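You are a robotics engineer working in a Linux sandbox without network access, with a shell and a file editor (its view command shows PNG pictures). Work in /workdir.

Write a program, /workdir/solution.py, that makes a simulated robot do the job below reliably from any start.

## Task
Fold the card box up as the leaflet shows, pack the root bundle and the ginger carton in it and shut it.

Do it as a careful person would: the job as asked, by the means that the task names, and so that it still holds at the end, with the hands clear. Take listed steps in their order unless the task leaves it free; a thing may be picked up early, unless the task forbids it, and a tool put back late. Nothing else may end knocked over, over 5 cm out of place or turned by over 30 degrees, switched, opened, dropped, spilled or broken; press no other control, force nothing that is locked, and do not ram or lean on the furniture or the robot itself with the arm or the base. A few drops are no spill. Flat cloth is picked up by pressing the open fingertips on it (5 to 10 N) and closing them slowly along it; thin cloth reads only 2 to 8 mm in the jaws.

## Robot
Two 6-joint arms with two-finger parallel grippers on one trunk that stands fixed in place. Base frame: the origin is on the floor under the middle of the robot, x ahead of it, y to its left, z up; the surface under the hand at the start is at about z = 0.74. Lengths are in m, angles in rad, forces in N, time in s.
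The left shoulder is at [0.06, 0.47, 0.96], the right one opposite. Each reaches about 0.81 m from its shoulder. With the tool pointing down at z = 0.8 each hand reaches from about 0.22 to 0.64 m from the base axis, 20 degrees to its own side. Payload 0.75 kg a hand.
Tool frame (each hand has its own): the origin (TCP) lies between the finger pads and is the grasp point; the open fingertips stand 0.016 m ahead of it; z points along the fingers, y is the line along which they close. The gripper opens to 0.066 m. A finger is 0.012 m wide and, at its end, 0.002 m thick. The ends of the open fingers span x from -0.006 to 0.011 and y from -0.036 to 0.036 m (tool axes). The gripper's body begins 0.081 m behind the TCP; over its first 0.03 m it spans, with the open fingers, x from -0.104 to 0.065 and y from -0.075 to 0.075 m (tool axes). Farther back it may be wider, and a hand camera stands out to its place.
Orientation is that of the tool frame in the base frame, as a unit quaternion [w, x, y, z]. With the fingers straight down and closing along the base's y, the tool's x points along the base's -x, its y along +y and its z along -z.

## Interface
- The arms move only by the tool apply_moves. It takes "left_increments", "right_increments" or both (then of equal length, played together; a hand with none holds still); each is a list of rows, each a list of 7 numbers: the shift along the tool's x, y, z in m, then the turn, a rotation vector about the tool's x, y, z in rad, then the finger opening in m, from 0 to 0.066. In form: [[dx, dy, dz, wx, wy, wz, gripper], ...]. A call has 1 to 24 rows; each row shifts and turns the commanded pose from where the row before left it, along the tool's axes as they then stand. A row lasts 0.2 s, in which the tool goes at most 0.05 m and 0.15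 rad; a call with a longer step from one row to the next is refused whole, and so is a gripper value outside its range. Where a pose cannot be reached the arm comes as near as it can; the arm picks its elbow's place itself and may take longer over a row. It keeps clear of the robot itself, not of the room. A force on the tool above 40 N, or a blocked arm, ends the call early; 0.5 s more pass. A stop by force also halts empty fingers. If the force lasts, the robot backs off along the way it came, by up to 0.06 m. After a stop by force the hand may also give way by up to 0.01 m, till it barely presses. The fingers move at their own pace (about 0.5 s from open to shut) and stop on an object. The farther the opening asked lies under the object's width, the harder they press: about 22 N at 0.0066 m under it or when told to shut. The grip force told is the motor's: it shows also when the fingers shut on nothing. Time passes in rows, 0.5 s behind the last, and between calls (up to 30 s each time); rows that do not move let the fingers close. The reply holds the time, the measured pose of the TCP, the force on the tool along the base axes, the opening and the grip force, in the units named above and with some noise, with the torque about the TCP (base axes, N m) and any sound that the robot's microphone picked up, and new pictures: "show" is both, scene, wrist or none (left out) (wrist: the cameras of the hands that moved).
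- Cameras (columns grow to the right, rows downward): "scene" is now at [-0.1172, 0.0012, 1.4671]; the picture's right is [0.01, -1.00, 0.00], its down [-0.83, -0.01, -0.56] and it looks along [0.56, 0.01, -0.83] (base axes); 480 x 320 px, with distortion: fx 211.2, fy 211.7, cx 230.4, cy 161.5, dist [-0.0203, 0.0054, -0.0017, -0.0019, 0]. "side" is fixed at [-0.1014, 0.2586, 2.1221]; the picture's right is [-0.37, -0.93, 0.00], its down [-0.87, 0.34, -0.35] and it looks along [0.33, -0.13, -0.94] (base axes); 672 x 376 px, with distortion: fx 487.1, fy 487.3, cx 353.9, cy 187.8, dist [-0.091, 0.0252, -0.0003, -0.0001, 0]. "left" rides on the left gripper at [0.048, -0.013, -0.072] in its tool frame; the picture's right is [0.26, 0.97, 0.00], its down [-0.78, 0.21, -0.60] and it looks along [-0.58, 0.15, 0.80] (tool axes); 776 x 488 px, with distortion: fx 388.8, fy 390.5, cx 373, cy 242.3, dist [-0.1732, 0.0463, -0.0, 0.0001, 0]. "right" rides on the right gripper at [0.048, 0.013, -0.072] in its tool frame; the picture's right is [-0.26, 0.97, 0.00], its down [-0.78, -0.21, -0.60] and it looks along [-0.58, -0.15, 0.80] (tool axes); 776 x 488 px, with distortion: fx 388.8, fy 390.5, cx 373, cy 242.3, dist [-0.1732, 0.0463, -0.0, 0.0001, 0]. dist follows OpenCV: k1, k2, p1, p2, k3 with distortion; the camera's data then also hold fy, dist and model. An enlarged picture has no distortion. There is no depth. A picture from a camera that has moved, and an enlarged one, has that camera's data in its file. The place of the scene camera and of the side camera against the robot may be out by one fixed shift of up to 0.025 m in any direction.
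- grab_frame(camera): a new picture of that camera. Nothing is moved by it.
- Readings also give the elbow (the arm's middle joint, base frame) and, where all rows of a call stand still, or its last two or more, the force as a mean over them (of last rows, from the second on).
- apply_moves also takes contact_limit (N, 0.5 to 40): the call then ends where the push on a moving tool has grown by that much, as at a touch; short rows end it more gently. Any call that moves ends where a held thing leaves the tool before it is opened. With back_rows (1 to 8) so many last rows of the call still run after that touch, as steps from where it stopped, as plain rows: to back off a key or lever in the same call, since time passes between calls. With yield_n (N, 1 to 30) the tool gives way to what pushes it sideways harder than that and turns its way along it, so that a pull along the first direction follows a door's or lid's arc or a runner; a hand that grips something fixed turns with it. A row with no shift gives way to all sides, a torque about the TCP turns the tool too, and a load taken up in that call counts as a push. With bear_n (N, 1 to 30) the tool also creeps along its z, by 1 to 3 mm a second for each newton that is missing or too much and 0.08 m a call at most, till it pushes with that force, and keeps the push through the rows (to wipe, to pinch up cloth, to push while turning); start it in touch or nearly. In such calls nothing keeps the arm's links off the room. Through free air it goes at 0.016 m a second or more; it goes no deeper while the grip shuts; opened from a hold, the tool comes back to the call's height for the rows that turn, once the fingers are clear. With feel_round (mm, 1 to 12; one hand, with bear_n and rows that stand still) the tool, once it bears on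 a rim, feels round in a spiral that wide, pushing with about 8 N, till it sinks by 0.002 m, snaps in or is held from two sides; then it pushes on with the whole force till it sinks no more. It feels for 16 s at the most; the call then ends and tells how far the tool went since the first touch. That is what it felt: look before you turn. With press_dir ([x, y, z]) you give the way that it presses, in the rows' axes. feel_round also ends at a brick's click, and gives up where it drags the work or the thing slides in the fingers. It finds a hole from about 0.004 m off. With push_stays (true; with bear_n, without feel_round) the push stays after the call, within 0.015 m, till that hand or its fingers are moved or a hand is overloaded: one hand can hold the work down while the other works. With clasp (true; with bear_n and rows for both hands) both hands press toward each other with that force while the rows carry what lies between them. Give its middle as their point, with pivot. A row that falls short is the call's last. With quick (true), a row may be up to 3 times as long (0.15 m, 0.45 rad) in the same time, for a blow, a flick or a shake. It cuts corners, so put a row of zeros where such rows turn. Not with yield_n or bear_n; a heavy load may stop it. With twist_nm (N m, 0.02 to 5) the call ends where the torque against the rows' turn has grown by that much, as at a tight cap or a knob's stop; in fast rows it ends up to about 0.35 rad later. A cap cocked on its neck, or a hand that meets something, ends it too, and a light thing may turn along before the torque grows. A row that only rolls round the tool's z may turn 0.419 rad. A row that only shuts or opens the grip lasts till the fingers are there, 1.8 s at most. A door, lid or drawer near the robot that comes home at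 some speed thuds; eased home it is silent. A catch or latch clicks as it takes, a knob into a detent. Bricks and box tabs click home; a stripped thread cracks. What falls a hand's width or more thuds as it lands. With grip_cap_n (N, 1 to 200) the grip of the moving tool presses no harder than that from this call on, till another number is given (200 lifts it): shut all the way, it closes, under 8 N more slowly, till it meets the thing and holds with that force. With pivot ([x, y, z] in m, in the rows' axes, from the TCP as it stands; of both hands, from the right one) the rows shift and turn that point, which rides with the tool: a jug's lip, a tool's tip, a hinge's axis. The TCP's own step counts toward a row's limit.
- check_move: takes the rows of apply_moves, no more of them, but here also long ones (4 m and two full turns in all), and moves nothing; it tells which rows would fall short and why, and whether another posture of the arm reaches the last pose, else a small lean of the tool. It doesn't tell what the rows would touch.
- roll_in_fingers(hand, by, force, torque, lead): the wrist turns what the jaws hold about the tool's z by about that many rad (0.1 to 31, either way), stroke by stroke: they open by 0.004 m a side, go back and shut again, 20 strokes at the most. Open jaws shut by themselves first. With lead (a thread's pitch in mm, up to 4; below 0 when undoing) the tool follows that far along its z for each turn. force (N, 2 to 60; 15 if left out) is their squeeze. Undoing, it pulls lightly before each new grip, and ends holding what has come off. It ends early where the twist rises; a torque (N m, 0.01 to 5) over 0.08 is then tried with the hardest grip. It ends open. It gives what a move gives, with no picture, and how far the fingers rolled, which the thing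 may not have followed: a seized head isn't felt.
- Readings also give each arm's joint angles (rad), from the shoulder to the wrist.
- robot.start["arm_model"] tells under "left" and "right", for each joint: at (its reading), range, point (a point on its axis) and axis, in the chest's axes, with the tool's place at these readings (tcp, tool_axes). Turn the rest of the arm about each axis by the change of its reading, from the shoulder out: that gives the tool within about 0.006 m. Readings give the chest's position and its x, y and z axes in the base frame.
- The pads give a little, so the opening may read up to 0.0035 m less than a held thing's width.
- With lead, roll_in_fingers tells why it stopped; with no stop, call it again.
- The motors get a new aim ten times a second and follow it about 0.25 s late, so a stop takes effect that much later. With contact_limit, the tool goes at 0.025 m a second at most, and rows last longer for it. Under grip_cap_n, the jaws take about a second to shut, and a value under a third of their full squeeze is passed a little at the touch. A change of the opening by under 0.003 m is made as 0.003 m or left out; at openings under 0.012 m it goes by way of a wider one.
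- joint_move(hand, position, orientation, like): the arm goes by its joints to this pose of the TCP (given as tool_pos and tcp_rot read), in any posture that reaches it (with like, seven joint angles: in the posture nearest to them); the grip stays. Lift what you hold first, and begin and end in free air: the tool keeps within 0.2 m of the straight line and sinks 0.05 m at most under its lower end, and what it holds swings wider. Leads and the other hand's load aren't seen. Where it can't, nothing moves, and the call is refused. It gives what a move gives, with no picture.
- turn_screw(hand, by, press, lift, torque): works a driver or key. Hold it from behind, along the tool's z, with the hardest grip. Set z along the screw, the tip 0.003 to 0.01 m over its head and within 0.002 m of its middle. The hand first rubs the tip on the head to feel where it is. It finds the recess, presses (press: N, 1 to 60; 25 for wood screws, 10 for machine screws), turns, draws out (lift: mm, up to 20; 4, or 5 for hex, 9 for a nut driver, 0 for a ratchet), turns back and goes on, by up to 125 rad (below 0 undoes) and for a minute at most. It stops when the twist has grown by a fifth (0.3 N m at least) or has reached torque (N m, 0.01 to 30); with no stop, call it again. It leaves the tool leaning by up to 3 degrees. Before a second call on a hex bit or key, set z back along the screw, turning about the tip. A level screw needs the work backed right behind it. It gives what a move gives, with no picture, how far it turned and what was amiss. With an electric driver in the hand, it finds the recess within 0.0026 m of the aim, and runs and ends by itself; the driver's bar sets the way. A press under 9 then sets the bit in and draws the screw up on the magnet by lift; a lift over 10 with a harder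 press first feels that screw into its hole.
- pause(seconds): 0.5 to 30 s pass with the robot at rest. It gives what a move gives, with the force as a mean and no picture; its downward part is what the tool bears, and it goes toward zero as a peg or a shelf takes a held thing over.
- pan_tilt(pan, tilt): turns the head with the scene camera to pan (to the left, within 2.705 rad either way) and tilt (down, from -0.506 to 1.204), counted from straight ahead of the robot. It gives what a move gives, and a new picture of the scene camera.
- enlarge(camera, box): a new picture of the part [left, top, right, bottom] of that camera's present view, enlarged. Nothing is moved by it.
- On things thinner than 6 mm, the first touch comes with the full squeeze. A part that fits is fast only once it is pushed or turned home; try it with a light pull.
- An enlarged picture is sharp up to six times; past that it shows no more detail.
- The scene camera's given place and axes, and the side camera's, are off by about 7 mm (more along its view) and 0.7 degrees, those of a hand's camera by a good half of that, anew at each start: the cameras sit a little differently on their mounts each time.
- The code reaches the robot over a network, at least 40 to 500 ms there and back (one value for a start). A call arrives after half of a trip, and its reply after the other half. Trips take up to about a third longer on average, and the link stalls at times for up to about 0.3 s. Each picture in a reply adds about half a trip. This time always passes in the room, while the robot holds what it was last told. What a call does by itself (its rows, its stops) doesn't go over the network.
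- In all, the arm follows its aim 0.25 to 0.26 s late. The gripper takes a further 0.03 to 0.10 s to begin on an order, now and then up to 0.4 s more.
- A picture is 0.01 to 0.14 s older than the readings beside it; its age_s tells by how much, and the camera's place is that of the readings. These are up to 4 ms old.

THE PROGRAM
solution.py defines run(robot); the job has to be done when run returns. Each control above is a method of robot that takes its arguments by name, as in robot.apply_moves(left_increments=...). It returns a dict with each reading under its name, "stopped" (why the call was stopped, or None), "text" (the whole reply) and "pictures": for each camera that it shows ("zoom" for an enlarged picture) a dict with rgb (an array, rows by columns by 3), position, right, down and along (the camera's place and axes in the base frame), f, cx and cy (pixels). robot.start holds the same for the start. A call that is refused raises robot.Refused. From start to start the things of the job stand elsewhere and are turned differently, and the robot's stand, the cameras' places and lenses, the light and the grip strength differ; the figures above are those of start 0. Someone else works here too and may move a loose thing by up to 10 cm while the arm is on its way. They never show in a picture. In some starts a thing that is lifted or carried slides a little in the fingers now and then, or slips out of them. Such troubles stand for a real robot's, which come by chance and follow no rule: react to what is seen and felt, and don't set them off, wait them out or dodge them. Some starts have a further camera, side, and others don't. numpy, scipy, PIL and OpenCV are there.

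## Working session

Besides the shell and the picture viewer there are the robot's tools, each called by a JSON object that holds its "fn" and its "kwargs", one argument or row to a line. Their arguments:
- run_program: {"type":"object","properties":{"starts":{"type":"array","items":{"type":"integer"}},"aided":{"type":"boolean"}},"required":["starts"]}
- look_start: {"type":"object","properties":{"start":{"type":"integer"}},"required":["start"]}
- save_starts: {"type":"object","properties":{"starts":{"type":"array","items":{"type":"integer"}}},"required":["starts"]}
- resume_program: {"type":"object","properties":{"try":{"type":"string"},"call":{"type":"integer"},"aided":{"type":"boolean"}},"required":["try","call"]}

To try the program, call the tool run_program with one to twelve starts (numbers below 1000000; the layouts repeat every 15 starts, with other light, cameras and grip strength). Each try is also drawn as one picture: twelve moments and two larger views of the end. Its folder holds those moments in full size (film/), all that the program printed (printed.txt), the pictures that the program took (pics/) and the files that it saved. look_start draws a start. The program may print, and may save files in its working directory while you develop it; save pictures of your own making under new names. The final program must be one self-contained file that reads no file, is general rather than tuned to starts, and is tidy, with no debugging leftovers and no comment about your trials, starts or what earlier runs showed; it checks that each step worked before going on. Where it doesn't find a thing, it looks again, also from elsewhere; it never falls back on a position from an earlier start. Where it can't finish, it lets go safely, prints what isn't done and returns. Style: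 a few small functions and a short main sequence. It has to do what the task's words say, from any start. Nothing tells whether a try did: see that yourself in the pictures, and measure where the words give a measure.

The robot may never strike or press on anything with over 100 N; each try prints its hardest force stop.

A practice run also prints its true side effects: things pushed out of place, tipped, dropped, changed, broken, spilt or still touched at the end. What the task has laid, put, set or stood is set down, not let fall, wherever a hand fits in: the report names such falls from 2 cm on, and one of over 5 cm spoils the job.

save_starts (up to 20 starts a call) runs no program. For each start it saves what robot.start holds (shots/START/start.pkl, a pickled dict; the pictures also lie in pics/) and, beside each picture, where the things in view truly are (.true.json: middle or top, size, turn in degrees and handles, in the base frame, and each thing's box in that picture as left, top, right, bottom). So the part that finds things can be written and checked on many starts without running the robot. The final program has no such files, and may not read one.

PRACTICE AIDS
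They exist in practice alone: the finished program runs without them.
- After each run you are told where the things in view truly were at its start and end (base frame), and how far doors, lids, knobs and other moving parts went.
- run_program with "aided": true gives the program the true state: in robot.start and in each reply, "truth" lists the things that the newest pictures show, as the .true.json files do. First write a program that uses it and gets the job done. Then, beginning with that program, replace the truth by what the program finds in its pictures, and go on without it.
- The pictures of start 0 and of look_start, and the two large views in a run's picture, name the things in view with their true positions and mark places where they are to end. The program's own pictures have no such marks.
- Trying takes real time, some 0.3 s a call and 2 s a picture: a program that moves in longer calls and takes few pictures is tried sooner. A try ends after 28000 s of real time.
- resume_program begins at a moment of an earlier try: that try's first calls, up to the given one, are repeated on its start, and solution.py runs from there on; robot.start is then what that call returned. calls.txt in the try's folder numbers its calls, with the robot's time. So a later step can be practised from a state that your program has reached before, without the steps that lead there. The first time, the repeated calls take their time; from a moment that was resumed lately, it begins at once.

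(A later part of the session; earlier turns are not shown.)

View /tmp/a.png

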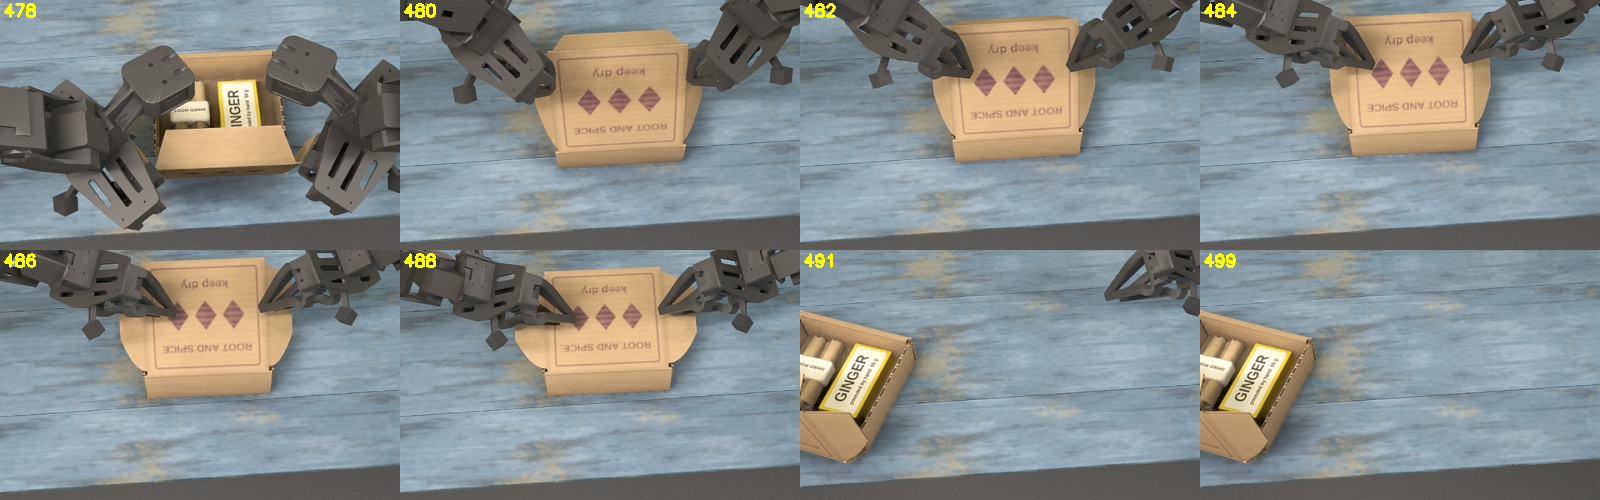

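```bash
cd /workdir; ls dev; wc -l dev/*.py
```

```text
a_base.py
b.sh
b_rig.py
c_vis.py
d_box.py
dbg.py
dry.py
e1.py
e10.py
e11.py
e12.py
e13.py
e14.py
e15.py
e16.py
e17.py
e18.py
e19.py
e2.py
e20.py
e21.py
e22.py
e23.py
e24.py
e25.py
e25d.py
e3.py
e4.py
e5.py
e6.py
e7.py
e8.py
e9.py
f_place.py
g_fold.py
geom.py
h_front.py
h_items.py
h_lid.py
kfit.py
lib0.py
mask_left.png
mask_right.png
mk.sh
mont.py
off.py
old_f_place.txt
old_g_fold.txt
opt.py
p.sh
pnp.py
pnp14.pkl
poses.json
rect.py
t1.py
t2.py
t3.py
t4.py
vis0.py
   116 dev/a_base.py
   182 dev/b_rig.py
   270 dev/c_vis.py
    66 dev/d_box.py
    66 dev/dbg.py
    89 dev/dry.py
    32 dev/e1.py
    13 dev/e10.py
    30 dev/e11.py
    30 dev/e12.py
    18 dev/e13.py
    11 dev/e14.py
    13 dev/e15.py
    21 dev/e16.py
    38 dev/e17.py
    35 dev/e18.py
    17 dev/e19.py
    18 dev/e2.py
    20 dev/e20.py
     9 dev/e21.py
    29 dev/e22.py
    31 dev/e23.py
    71 dev/e24.py
    11 dev/e25.py
    12 dev/e25d.py
    33 dev/e3.py
     8 dev/e4.py
    34 dev/e5.py
    17 dev/e6.py
    22 dev/e7.py
    15 dev/e8.py
     8 dev/e9.py
    94 dev/f_place.py
   156 dev/g_fold.py
    36 dev/geom.py
   105 dev/h_front.py
    24 dev/h_items.py
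    50 dev/h_lid.py
    35 dev/kfit.py
    98 dev/lib0.py
    13 dev/mont.py
    13 dev/off.py
    36 dev/opt.py
    21 dev/pnp.py
    23 dev/rect.py
     9 dev/t1.py
    12 dev/t2.py
    36 dev/t3.py
    12 dev/t4.py
    60 dev/vis0.py
  2218 total
```

```bash
cd /workdir/dev; cat a_base.py b_rig.py
```

```text
import contextlib
import itertools

import numpy as np
import cv2
from scipy import ndimage
from scipy.optimize import least_squares
from scipy.spatial.transform import Rotation

HANDS = ("left", "right")
SIDE = {"left": 1.0, "right": -1.0}
TABLE = 0.74
CARD = 0.003
UP = np.array([0.0, 0.0, 1.0])


class Failed(Exception):
    """A step of the job could not be completed."""


class Slipped(Failed):
    """The robot felt a held thing give way between the fingers."""


# ---------------------------------------------------------------- geometry

def vec(*values):
    return np.array(values, float)


def unit(v):
    return v / np.linalg.norm(v, axis=-1, keepdims=True)


def turn(rotvec):
    return cv2.Rodrigues(np.asarray(rotvec, float))[0]


def rotvec(R):
    return Rotation.from_matrix(R).as_rotvec()


def about(axis, angle):
    c, s = np.cos(angle), np.sin(angle)
    if axis == 0:
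        return np.array([[1, 0, 0], [0, c, -s], [0, s, c]])
    if axis == 1:
        return np.array([[c, 0, s], [0, 1, 0], [-s, 0, c]])
    return np.array([[c, -s, 0], [s, c, 0], [0, 0, 1]])


def wrap(angle):
    return (angle + np.pi) % (2 * np.pi) - np.pi


def attitude(heading, tilt, roll):
    """Tool axes: fingers tilted from straight down towards a heading, then rolled (degrees)."""
    heading, tilt, roll = np.radians([heading, tilt, roll])
    return about(2, heading) @ about(1, -tilt) @ about(2, roll) @ np.diag([-1.0, 1.0, -1.0])


# ---------------------------------------------------------------- arm kinematics

UPPER_ARM, UPPER_BEND, FOREARM, WRIST_TO_TCP, TIP = 0.3059, 0.1961, 0.3, 0.1997, 0.016
TOOL_AT_ZERO = np.array([[0.0, 0, 1], [0, 1, 0], [-1, 0, 0]])
JOINT_RANGE = np.array([[-3.05, 3.05], [-1.81, 1.22], [0.04, 3.1], [-3.05, 3.05], [-1.83, 2.19], [-3.05, 3.05]])


def shoulder(hand):
    return vec(0.06, 0.47 * SIDE[hand], 0.96)


def chain(hand, q):
    """Elbow, wrist, TCP, tool axes and joint axes for six joint angles."""
    s = SIDE[hand]
    waist = about(2, -s * q[0])
    elbow = shoulder(hand) + waist @ vec(np.sin(q[1] + UPPER_BEND), 0, np.cos(q[1] + UPPER_BEND)) * UPPER_ARM
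    fore = waist @ about(1, q[1] + q[2] - np.pi / 2) @ about(0, -s * q[3])
    wrist = elbow + fore[:, 0] * FOREARM
    R = fore @ about(1, q[4]) @ about(0, -s * q[5]) @ TOOL_AT_ZERO
    axes = np.array([-s * UP, waist[:, 1], waist[:, 1], -s * fore[:, 0], fore[:, 1], -s * R[:, 2]])
    return elbow, wrist, wrist + R[:, 2] * WRIST_TO_TCP, R, axes


def forward(hand, q):
    return chain(hand, q)[2:4]


def jacobian(hand, q):
    elbow, wrist, tcp, R, axes = chain(hand, q)
    points = np.array([shoulder(hand), shoulder(hand), elbow, wrist, wrist, wrist])
    return np.cross(axes, tcp + R[:, 2] * TIP - points).T


def inverse(hand, p, R, near=None):
    """Joint angles for a TCP pose, in the posture nearest to `near`; None where it is out of reach."""
    s = SIDE[hand]
    d = p - R[:, 2] * WRIST_TO_TCP - shoulder(hand)
    azimuth, out, span = np.arctan2(d[1], d[0]), np.hypot(d[0], d[1]), np.linalg.norm(d)
    if not 0.1 < span < UPPER_ARM + FOREARM - 0.002:
        return None
    lean = np.arctan2(out, d[2]) - np.arccos((UPPER_ARM ** 2 + span ** 2 - FOREARM ** 2) / (2 * UPPER_ARM * span))
    pitch = np.arctan2(UPPER_ARM * np.cos(lean) - d[2], out - UPPER_ARM * np.sin(lean))
    M = (about(2, azimuth) @ about(1, pitch)).T @ R @ TOOL_AT_ZERO.T
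    bend = np.arccos(np.clip(M[0, 0], -1, 1))
    roll, spin = np.arctan2(M[1, 0], -M[2, 0]), np.arctan2(M[0, 1], M[0, 2])
    arm = [-s * azimuth, lean - UPPER_BEND, pitch + np.pi / 2 - lean + UPPER_BEND]
    postures = [vec(*arm, wrap(flip - s * roll), sign * bend, wrap(flip - s * spin))
                for flip, sign in ((0, 1), (np.pi, -1))]
    if near is None:
        return postures[0]
    return min(postures, key=lambda q: np.abs(q - near)[3:].sum())


def in_range(q, margin=0.0):
    return q is not None and bool(np.all(q > JOINT_RANGE[:, 0] + margin) and np.all(q < JOINT_RANGE[:, 1] - margin))


# ---------------------------------------------------------------- motion

OPEN = 0.066
PLAY_MIDDLE = vec(-0.0005, 0.0225, 0.005, 0.0, 0.0, 0.0)
PLAY_HALF = vec(0.003, 0.0175, 0.0075, 0.003, 0.004, 0.003)
JOINT_STIFFNESS = vec(150, 190, 350, 50, 100, 10)
WORK_MIDDLE = vec(0.35, 0.0, 0.8)


def true_tcp(hand, q, errors):
    """The TCP's true pose at these joint readings."""
    p, R = forward(hand, q + errors[:6])
    tilt = turn([*errors[15:], 0])
    return tilt @ (p - WORK_MIDDLE) + WORK_MIDDLE + errors[6:9], tilt @ R


class Arm:
    """One arm: its calibration, its readings and the pose that it was last told."""

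    def __init__(self, hand, reply):
        self.hand = hand
        self.errors = np.zeros(17)      # joint offsets, base shift, camera shift, camera turn, base tilt
        self.read(reply)
        self.told = forward(hand, self.q)
        self.sense = np.zeros(6)        # the way that each joint last ran
        self.grip = self.width
        self.aim = self.pose()
        self.push = np.zeros(3)
        self.halted = True              # whether the pose that it was last told is only a guess

    def read(self, reply):
        w, x, y, z = reply[self.hand + "_tcp_rot"]
        joints = np.array(reply[self.hand + "_joint angles"])[[0, 1, 3, 4, 5, 6]]
        fine = inverse(self.hand, np.array(reply[self.hand + "_tool_pos"]),
                       Rotation.from_quat([x, y, z, w]).as_matrix(), joints)
        self.q = fine if fine is not None and np.abs(fine - joints).max() < 0.02 else joints
        self.width = reply[self.hand + "_gripper_width"]
        self.force = np.array(reply[self.hand + "_ft_force"])

    def pose(self):
        """Where the middle between the fingertips truly is, and the tool's axes."""
        p, R = true_tcp(self.hand, self.q, self.errors)
        return p + R[:, 2] * TIP, R

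    def joints(self, tip, R, near=None):
        """The joint readings at which the fingertips truly have this pose."""
        near = None if near is None else near + self.errors[:6]
        back = turn([*self.errors[15:], 0]).T
        p = back @ (tip - R[:, 2] * TIP - self.errors[6:9] - WORK_MIDDLE) + WORK_MIDDLE
        q = inverse(self.hand, p, back @ R, near)
        return q - self.errors[:6] if in_range(q) else None

    def commands(self, path):
        """Poses to command so that the tips follow a path, allowing for the play in the joints."""
        last, result = self.q, []
        for tip, R, grip, push in path:
            q = self.joints(tip, R, last)
            if q is None:
                raise Failed("the %s hand cannot reach %s" % (self.hand, np.round(tip, 3)))
            self.sense = np.clip(self.sense + (q - last) / 0.0015, -1, 1)
            load = jacobian(self.hand, q).T @ push / JOINT_STIFFNESS
            result.append((*forward(self.hand, q - PLAY_MIDDLE + PLAY_HALF * self.sense + load), grip))
            last = q
        return result

    def swing(self, tip, R, grip):
        """A straight path on which the hand turns the way that its joints allow; empty where there is none."""
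        start, end = self.joints(*self.aim, self.q), self.joints(tip, R)
        if start is None or end is None:
            return []
        n = int(max(np.linalg.norm(tip - self.aim[0]) / 0.04, np.linalg.norm(rotvec(R.T @ self.aim[1])) / 0.12,
                    np.abs(end - start)[3:].max() / 0.2)) + 1
        path, q = [], start
        for t in np.arange(1, n + 1) / n:
            pose = self.aim[0] + (tip - self.aim[0]) * t, true_tcp(self.hand, start + (end - start) * t, self.errors)[1]
            last, q = q, self.joints(*pose, q)
            if not in_range(q, 0.03) or np.abs(q - last).max() > 0.5 or q[4] < 0.15:
                return []
            path.append((*pose, grip, np.zeros(3)))
        return path

    def line(self, tip, R=None, grip=None, push=(0, 0, 0), step=0.02, rows=1, start=None):
        """A straight path from the last aim."""
        tip0, R0, _, push0 = start or (*self.aim, self.grip, self.push)
        R = R0 if R is None else R
        grip = (start[2] if start else self.grip) if grip is None else grip
        w = rotvec(R0.T @ R)
        n = int(max(rows, np.ceil(np.linalg.norm(tip - tip0) / step), np.ceil(np.linalg.norm(w) / 0.11)))
        return [(tip0 + (tip - tip0) * t, R0 @ turn(w * t), grip, push0 + (np.array(push) - push0) * t)
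                for t in np.arange(1, n + 1) / n]


def increments(start, poses, parts):
    """Rows for apply_moves; the step to each pose is cut into so many parts."""
    (p, R), rows = start, []
    for (p1, R1, grip), n in zip(poses, parts):
        shift, w = (p1 - p) / n, rotvec(R.T @ R1) / n
        for i in range(n):
            rows.append([*map(float, (R @ turn(w * i)).T @ shift), *map(float, w), float(np.clip(grip, 0, OPEN))])
        p, R = p1, R1
    return rows


def parts_needed(start, poses):
    poses = [start] + poses
    return [int(max(np.linalg.norm(b[0] - a[0]) / 0.048, np.linalg.norm(rotvec(a[1].T @ b[1])) / 0.145)) + 1
            for a, b in zip(poses, poses[1:])]


class Rig:
    """Both arms, moved by the true places of their fingertips."""

    def __init__(self, robot):
        self.robot = robot
        self.reply = robot.start
        self.arms = {hand: Arm(hand, robot.start) for hand in HANDS}
        self.heard = ""

    def __getitem__(self, hand):
        return self.arms[hand]

    def call(self, control, **arguments):
        try:
            self.reply = getattr(self.robot, control)(**arguments)
        except self.robot.Refused as refusal:
            raise Failed(str(refusal)) from refusal
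        if "left_tool_pos" in self.reply:
            for arm in self.arms.values():
                arm.read(self.reply)
        self.heard += self.reply["text"]
        return self.reply

    def jump(self, hand, tip, R):
        """Go through free air by the joints."""
        arm = self[hand]
        q = arm.joints(np.array(tip), R)
        if q is None:
            raise Failed("the %s hand cannot reach %s" % (hand, np.round(tip, 3)))
        p, told = forward(hand, q - PLAY_MIDDLE)
        x, y, z, w = Rotation.from_matrix(told).as_quat()
        self.call("joint_move", hand=hand, position=p.tolist(), orientation=[w, x, y, z],
                  like=np.insert(q, 2, 0.0).tolist())
        arm.told, arm.aim, arm.push = (p, told), (np.array(tip, float), R), np.zeros(3)
        arm.sense, arm.halted = np.clip((q - arm.q) / PLAY_HALF, -1, 1), False

    def follow(self, paths, **options):
        """Play a path for one hand or both. A stop ends it, and sets both hands' aims to where they are."""
        n = max(map(len, paths.values()))
        paths = {hand: path + path[-1:] * (n - len(path)) for hand, path in paths.items()}
        poses = {hand: self[hand].commands(path) for hand, path in paths.items()}
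        parts = np.max([parts_needed(self[hand].told, poses[hand]) for hand in paths], axis=0)
        rows = {hand: increments(self[hand].told, poses[hand], parts) for hand in paths}
        for hand, path in paths.items():
            arm = self[hand]
            arm.told, arm.aim, arm.grip, arm.push = poses[hand][-1][:2], path[-1][:2], path[-1][2], path[-1][3]
        for first in range(0, parts.sum(), 24):
            chunk = {hand + "_increments": rows[hand][first:first + 24] for hand in paths}
            if self.call("apply_moves", **chunk, **options)["stopped"]:
                for hand, arm in self.arms.items():
                    arm.told, arm.aim, arm.push, arm.halted = forward(hand, arm.q), arm.pose(), np.zeros(3), True
                raise (Slipped if "held thing" in self.reply["stopped"] else Failed)(self.reply["stopped"])

    def move(self, hand, tip, R=None, **how):
        self.follow({hand: self[hand].line(np.array(tip, float), R, **how)})

    def travel(self, hand, tip, R, grip=None):
        """Go through free air, in a straight line where the arm can."""
        arm = self[hand]
        tip, grip = np.array(tip, float), arm.grip if grip is None else grip
        changed, path = grip != arm.grip, [] if arm.halted else arm.swing(tip, R, grip)
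        if path:
            self.follow({hand: path})
        if not path or np.linalg.norm(arm.pose()[0] - tip) > 0.006:
            self.jump(hand, tip, R)
        if changed and abs(arm.width - grip) > 0.003:
            self.set_grip(hand, grip)

    def set_grip(self, hand, grip, rows=1, **options):
        self[hand].grip = grip
        self.call("apply_moves", **{hand + "_increments": [[0.0] * 6 + [float(grip)]] * rows}, **options)
```

```bash
cd /workdir/dev; cat d_box.py g_fold.py h_front.py
```

```text
# ---------------------------------------------------------------- the folding box

def both_ways(half):
    return half + [(-x, y) for x, y in half[::-1]]


def mirrored(panels):
    """The panels of the +X half together with their mirror images."""
    result = {}
    for s, sign in ((1, "+"), (-1, "-")):
        for name, (parent, (x, y), (dx, dy), corners) in panels.items():
            result[name + sign] = (parent + sign * (parent in panels), (s * x, y), (s * dx, dy),
                                   [(s * x, y) for x, y in corners[::s]])
    return result


# name: parent, a point of the crease, the way from the crease into the panel, outline (mm, in the flat blank)
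PANELS = {
    "base": (None, None, None, both_ways([(76.6, -76.7), (76.6, 76.7)])),
    "front": ("base", (0, -76.7), (0, -1), both_ways([(78, -124.7), (78, -82), (76.6, -76.7)])),
    "top": ("front", (0, -124.7), (0, -1), both_ways([(74.1, -131.3), (74.1, -124.7)])),
    "inner": ("top", (0, -131.3), (0, -1), both_ways([(24, -178.3), (26, -181.4), (58, -181.4), (60, -178.3),
                                                     (71.1, -178.3), (74.1, -131.3)])),
    "back": ("base", (0, 76.7), (0, 1), both_ways([(76.7, 76.7), (76.7, 124.7)])),
    "lid": ("back", (0, 124.7), (0, 1), both_ways([(72, 124.7), (72, 267.8)])),
    "flap": ("lid", (0, 267.8), (0, 1), both_ways([(67.3, 267.8), (55.8, 307.5)])),
    **mirrored({
        "side": ("base", (76.6, 0), (1, 0), [(76.6, -73.2), (124.6, -73.2), (124.6, 73.2), (76.6, 73.2)]),
        "front ear": ("side", (100, -73.2), (0, -1), [(80.1, -134), (113, -134), (123, -114), (123, -73.2), (80.1, -73.2)]),
        "back ear": ("side", (100, 73.2), (0, 1), [(79.8, 73.2), (122.8, 73.2), (122.8, 108.7), (112.8, 128.8), (79.8, 128.8)]),
        "wing": ("lid", (72, 210), (1, 0), [(72, 131.5), (80, 133), (88, 138), (96, 147), (104, 159), (112.3, 175),
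                                            (112.3, 245.7), (72, 260.9)])})}


class Box:
    """The box's pose on the table and the angles of its creases (degrees)."""

    def __init__(self, pose, angles=None):
        self.pose = np.array(pose, float)
        self.angles = dict(angles or dict.fromkeys(PANELS, 0.0))

    def bent(self, angles):
        return Box(self.pose, {**self.angles, **angles})

    def frame(self, panel):
        """Rotation and shift that take a panel from the flat blank to where it is."""
        parent, crease, out, _ = PANELS[panel]
        if parent is None:
            return about(2, self.pose[2]), vec(self.pose[0], self.pose[1], TABLE + CARD / 2)
        R, p = self.frame(parent)
        fold, crease = turn(vec(out[1], -out[0], 0) * np.radians(self.angles[panel])), vec(*crease, 0) / 1000
        return R @ fold, p + R @ (crease - fold @ crease)

    def at(self, x, y, z=0.0, panel="base"):
        """A point of a panel, given in mm in the flat blank, with z counted from the middle of the card."""
        R, p = self.frame(panel)
        return R @ vec(x, y, z) / 1000 + p

    def crease(self, panel):
        """A point of a panel's crease, the parent's outward direction and normal, and the crease's axis."""
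        parent, point, out, _ = PANELS[panel]
        R = self.frame(parent)[0]
        out = R @ vec(*out, 0)
        return self.at(*point, 0, parent), out, R[:, 2], np.cross(out, R[:, 2])


# ---------------------------------------------------------------- folding moves

HAND_AT = {"+": "right", "-": "left"}
SIGN = {"+": 1, "-": -1}
TIP_BEYOND = 0.0018         # from the point that the arm aims to the very end of a finger


def other(hand):
    return HANDS[1 - HANDS.index(hand)]


def across(box, hand, tilt, roll=0):
    """Tool axes of a hand that points across the box from its own side; with roll 90 its camera faces the lid."""
    return attitude(np.degrees(box.pose[2]) + 90 - 90 * SIDE[hand], tilt, roll * SIDE[hand])


def fan(out, up, angle):
    """Along a panel that is folded by an angle, and the normal of its inner face."""
    c, s = np.cos(np.radians(angle)), np.sin(np.radians(angle))
    return c * out + s * up, c * up - s * out


def by_finger(end, R, way, opening):
    """The aim that puts the end of one finger at a point; that finger lies this way from the other."""
    return end - R[:, 2] * TIP_BEYOND - R[:, 1] * np.sign(R[:, 1] @ way) * opening / 2


def come_down(rig, hand, tip, R, grip, height=0.09):
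    """Come over a place, set the fingers and sink to it."""
    rig.travel(hand, vec(tip[0], tip[1], max(TABLE + height, tip[2] + 0.02)), R, grip)
    rig.move(hand, tip, grip=grip, step=0.015)


def go_up(rig, hand, height=0.09):
    tip = rig[hand].aim[0]
    rig.move(hand, vec(tip[0], tip[1], max(tip[2], TABLE + height)), step=0.015)


def step_back(rig, hand):
    """Take a hand up and out to its own side."""
    go_up(rig, hand, 0.1)
    rig.move(hand, vec(0.34, 0.24 * SIDE[hand], TABLE + 0.15), step=0.04)


def wait(rig, seconds):
    while seconds > 0:
        rig.call("pause", seconds=float(np.clip(seconds, 0.5, 30)))
        seconds -= 30


def press_on(rig, hand, point, R, force=12):
    """Hold the card down with the closed fingertips."""
    point = point + UP * low_corner(R)
    come_down(rig, hand, point + UP * 0.005, R, 0.0)
    rig.move(hand, point, push=-UP * force, rows=3)


def nip_up(rig, hand, box, panel, along, width, R, stages=((12, 12), (18, 8), (26, 0)), cap=10):
    """Open a gap under a flat flap: one finger stands on its neighbour, the other nips its edge and lifts it."""
    point, out, up, axis = box.crease(panel)
    point = point + axis * along
    inner = point + out * (width - 0.0625) + up * CARD / 2

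    def pose(angle, opening=None):
        reach = point + fan(out, up, angle)[0] * width - fan(out, up, angle)[1] * CARD / 2 - inner
        tilt = turn(axis * np.arctan2(reach @ up, reach @ out))
        return inner + tilt @ (out * (opening or np.linalg.norm(reach)) / 2 + up * low_corner(R)), tilt @ R

    tip, tilted = pose(0.4, OPEN)
    come_down(rig, hand, tip + up * 0.006, tilted, OPEN)
    rig.move(hand, tip, push=-up * 12, rows=4)
    rig.follow({hand: [(*pose(0.4), 0.046, -up * 12)] * 4}, grip_cap_n=cap)
    note(rig, "nipped", hand, box)
    angle = 0
    for goal, seconds in stages:
        rig.follow({hand: [(*pose(a), 0.046, -up * 12) for a in np.arange(angle + 2, goal + 1, 2)]})
        note(rig, "raised", hand, box)
        if rig[hand].width < 0.055:
            break
        angle = goal
        wait(rig, seconds)
    rig.follow({hand: [(*pose(angle, OPEN), OPEN, -up * 3)] * 3}, grip_cap_n=200)
    rig.move(hand, rig[hand].aim[0] + up * 0.02 + out * 0.005, R)
    go_up(rig, hand)
    note(rig, "free")
    return angle


class Scoop:
    """A hand that folds a flap from underneath, with its lower finger."""

    def __init__(self, rig, hand, box, panel, width, heading):
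        self.rig, self.hand, self.box, self.width, self.heading = rig, hand, box, width, heading
        self.crease = box.crease(panel)

    def pose(self, angle, radius, force=0):
        point, out, up, _ = self.crease
        radial, normal = fan(out, up, angle)
        R = facing(self.box, self.heading, np.interp(angle, [30, 120], [55, 48]), 90 * SIDE[self.hand])
        end = point + radial * radius - normal * (CARD / 2 + 0.002 * (angle > 130))
        return low_finger(end, R), R, OPEN, normal * force

    def into_gap(self):
        """Feel for the table, and slip into the small gap under a flap that has been nipped."""
        rig, hand, out = self.rig, self.hand, self.crease[1]
        tip, R = self.pose(0, self.width + 0.004)[:2]
        come_down(rig, hand, tip + UP * 0.005, R, OPEN)
        rig.move(hand, tip, push=-UP * 4, rows=4)
        note(rig, "touch", hand, self.box)
        tip[2] = rig[hand].pose()[0][2]
        rig.follow({hand: [(tip + UP * rise - out * way, R, OPEN, np.zeros(3)) for way, rise in
                           ((0, 0), (0.002, 0.0008), (0.004, 0.0014), (0.007, 0.002), (0.01, 0.003), (0.012, 0.005))]})
        note(rig, "under", hand, self.box)

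    def under_lifted(self):
        """Go under a flap that the other hand has lifted off the table."""
        tip, R = self.pose(0, self.width + 0.016)[:2]
        come_down(self.rig, self.hand, tip + UP * 0.003, R, OPEN)
        self.rig.move(self.hand, self.pose(0, self.width - 0.011)[0] + UP * 0.002, rows=3)
        note(self.rig, "under", self.hand, self.box)

    def fold(self, angle, seconds):
        """Fold the flap over, keep it there for a while and let it come back."""
        rig, hand, width = self.rig, self.hand, self.width
        rig.follow({hand: [self.pose(a, width - min(0.008 + a / 6000, 0.014), 2 + a / 40)
                           for a in np.linspace(12, angle, int(angle / 6))]})
        note(rig, "sweep", hand, self.box)
        wait(rig, seconds)
        rig.follow({hand: [self.pose(a, width - 0.012) for a in np.linspace(angle, 0.42 * angle, 9)[1:]]})
        rig.move(hand, rig[hand].aim[0] + self.crease[1] * 0.015)
        go_up(rig, hand, 0.11)
        note(rig, "free")


def fold_ear(rig, hand, box, ear, seconds, angle=152):
    """Pinch an ear from above, turn it about its crease well past square, and bring it back."""
    s, end, axes = SIGN[ear[-1]], (1 if ear.startswith("back") else -1), box.frame("base")[0]
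    point, out, inward = box.at(s * 77.6, end * 73.2, 34), axes[:, 1] * end, axes[:, 0] * -s

    def pose(angle, opening=0.0):
        radial = fan(out, inward, angle)[0]
        return point + radial * 0.036, attitude(np.degrees(np.arctan2(radial[1], radial[0])), 14, 0), opening, np.zeros(3)

    start = box.angles[ear] if box.angles[ear] > 20 else -12
    come_down(rig, hand, *pose(start, 0.03)[:3], height=0.075)
    rig.set_grip(hand, 0.0, rows=2)
    note(rig, "pinched", hand, box)
    rig.follow({hand: [pose(t) for t in np.arange(start + 7, angle + 1, 7)] + [pose(angle)]})
    note(rig, "ear", hand, box)
    wait(rig, seconds)
    rig.follow({hand: [pose(t) for t in np.linspace(angle, 90, 9)[1:]]})
    rig.set_grip(hand, 0.024)
    go_up(rig, hand, 0.075)
    note(rig, "free")


# ---------------------------------------------------------------- carrying

def facing(box, degrees, tilt, roll=0):
    """Tool axes of a hand that points so many degrees to the left of the way from the front wall to the lid."""
    return attitude(np.degrees(box.pose[2]) + 90 + degrees, tilt, roll)


class Hold:
    """A hand that pinches a wall of the box."""

    def __init__(self, rig, hand, box, point, R, thickness):
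        self.rig, self.hand, self.box, self.pitch = rig, hand, box, 0.0
        come_down(rig, hand, point, R, 0.034)
        rig.set_grip(hand, 0.0, rows=3)
        note(rig, "pinched", hand, box)
        axes, origin = box.frame("base")
        self.point, self.R = axes.T @ (point - origin), axes.T @ R

    def carry(self, pose=None, pitch=0.0):
        """Slide the box to a pose, and tip it over its front edge (or, below 0, its back edge) by so many degrees."""
        start, arm = np.r_[self.box.pose, self.pitch], self.rig[self.hand]
        change = np.r_[self.box.pose if pose is None else pose, pitch] - start
        change[2] = wrap(change[2])
        path = []
        for t in np.linspace(0, 1, int(np.linalg.norm(change / [0.012, 0.012, 0.06, 2])) + 3)[1:]:
            x, y, yaw, pitch = start + change * t
            z = 0.0767 * abs(np.sin(np.radians(pitch)))
            axes = about(2, yaw) @ about(0, np.radians(pitch))
            path.append((vec(x, y, TABLE + CARD / 2 + z) + axes @ self.point, axes @ self.R, 0.0, np.zeros(3)))
        self.rig.follow({self.hand: path})
        self.box.pose, self.pitch = (start + change)[:3], (start + change)[3]
        note(self.rig, "carried", self.hand, self.box)

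    def let_go(self):
        self.rig.set_grip(self.hand, 0.03)
        go_up(self.rig, self.hand)


def low_finger(end, R, opening=OPEN):
    """The aim that puts the end of the lower finger at a point, but not into the table."""
    return by_finger(vec(end[0], end[1], max(end[2], TABLE + 0.002 * abs(R[2, 1]))), R, -UP, opening)


def front_bent(box, front, over):
    """The box with its front wall raised, and the inner wall bent over from it by so many degrees."""
    top = np.interp(over, [0, 20, 100, 180], [0, 11, 85, 90])
    return box.bent({"front": front, "top": top, "inner": over - top})


def raise_front(rig, hand, box):
    """With the lower finger, stand the front wall up and bend the inner wall over till it lies level."""
    path = []
    for t in np.linspace(0, 4, 33):
        front, over, spot, tilt, opening, force = (np.interp(t, range(5), values) for values in (
            [0, 45, 88, 89, 83], [0, 15, 22, 60, 92], [-168, -164, -163, -160, -156], [48, 46, 44, 40, 35],
            [0.032, 0.032, 0.032, 0.026, 0.016], [1, 1, 1, 3, 5]))
        bent, R = front_bent(box, front, over), facing(box, 0, tilt, 90 * SIDE[hand])
        path.append((low_finger(bent.at(0, spot, -1.5, "inner"), R, opening), R, opening,
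                     bent.frame("inner")[0][:, 2] * force))
    for part in np.array_split(np.arange(len(path)), 4):
        rig.follow({hand: [path[i] for i in part]})
        note(rig, "front", hand, box)


def roll_over(rig, hand, box):
    """Fold the inner wall down with the far finger, while the near one backs the front wall."""
    R, ahead = facing(box, 0, 0, 90 * SIDE[hand]), box.frame("base")[0][:, 1]
    path = []
    for over in np.r_[[92] * 6, np.linspace(92, 156, 13)]:
        bent = front_bent(box, np.interp(over, [92, 130, 156], [83, 86, 89]), over)
        end = bent.at(0, np.interp(over, [92, 130, 156], [-169, -168, -173]), -1.5, "inner")
        back = bent.at(0, -76.7 - (end[2] - TABLE) * 1000, -1.5 - np.interp(over, [135, 156], [9, 1]), "front")
        opening = min((end - back) @ ahead, 0.016 + 0.006 * len(path))
        path.append((by_finger(end, R, ahead, opening), R, opening, -UP * np.interp(over, [92, 105, 135, 156], [4, 6, 5, 2])))
    path = rig[hand].line(*path[0], rows=8) + path[1:]
    rig.follow({hand: path[:-6]})
    for first in (-6, -3):
        note(rig, "roll", hand, box)
        if rig[hand].pose()[0][2] > path[first - 1][0][2] + 0.008:
            raise Failed("the inner wall does not go down")
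        with contextlib.suppress(Slipped):
            rig.follow({hand: path[first:][:3]})
    note(rig, "roll", hand, box)
    for _ in range(6):
        rig.set_grip(hand, 0.0, rows=3)
        note(rig, "squeezed", hand, box)
        if rig[hand].width < 0.0095:
            break
        rig.set_grip(hand, rig[hand].width + 0.004)
        note(rig, "opened", hand, box)
    rig.heard = ""
    rig.set_grip(hand, 0.0, rows=3, grip_cap_n=7)
    tip = rig[hand].pose()[0]
    for force in (16, 21, 26):
        with contextlib.suppress(Slipped):
            rig.move(hand, tip - UP * 0.004, push=-UP * force, rows=3)
        note(rig, "seat", hand, box)
        if "click" in rig.heard:
            break
    with contextlib.suppress(Slipped):
        rig.move(hand, rig[hand].pose()[0], rows=2)
    rig.set_grip(hand, 0.03, grip_cap_n=200)
    go_up(rig, hand)
```

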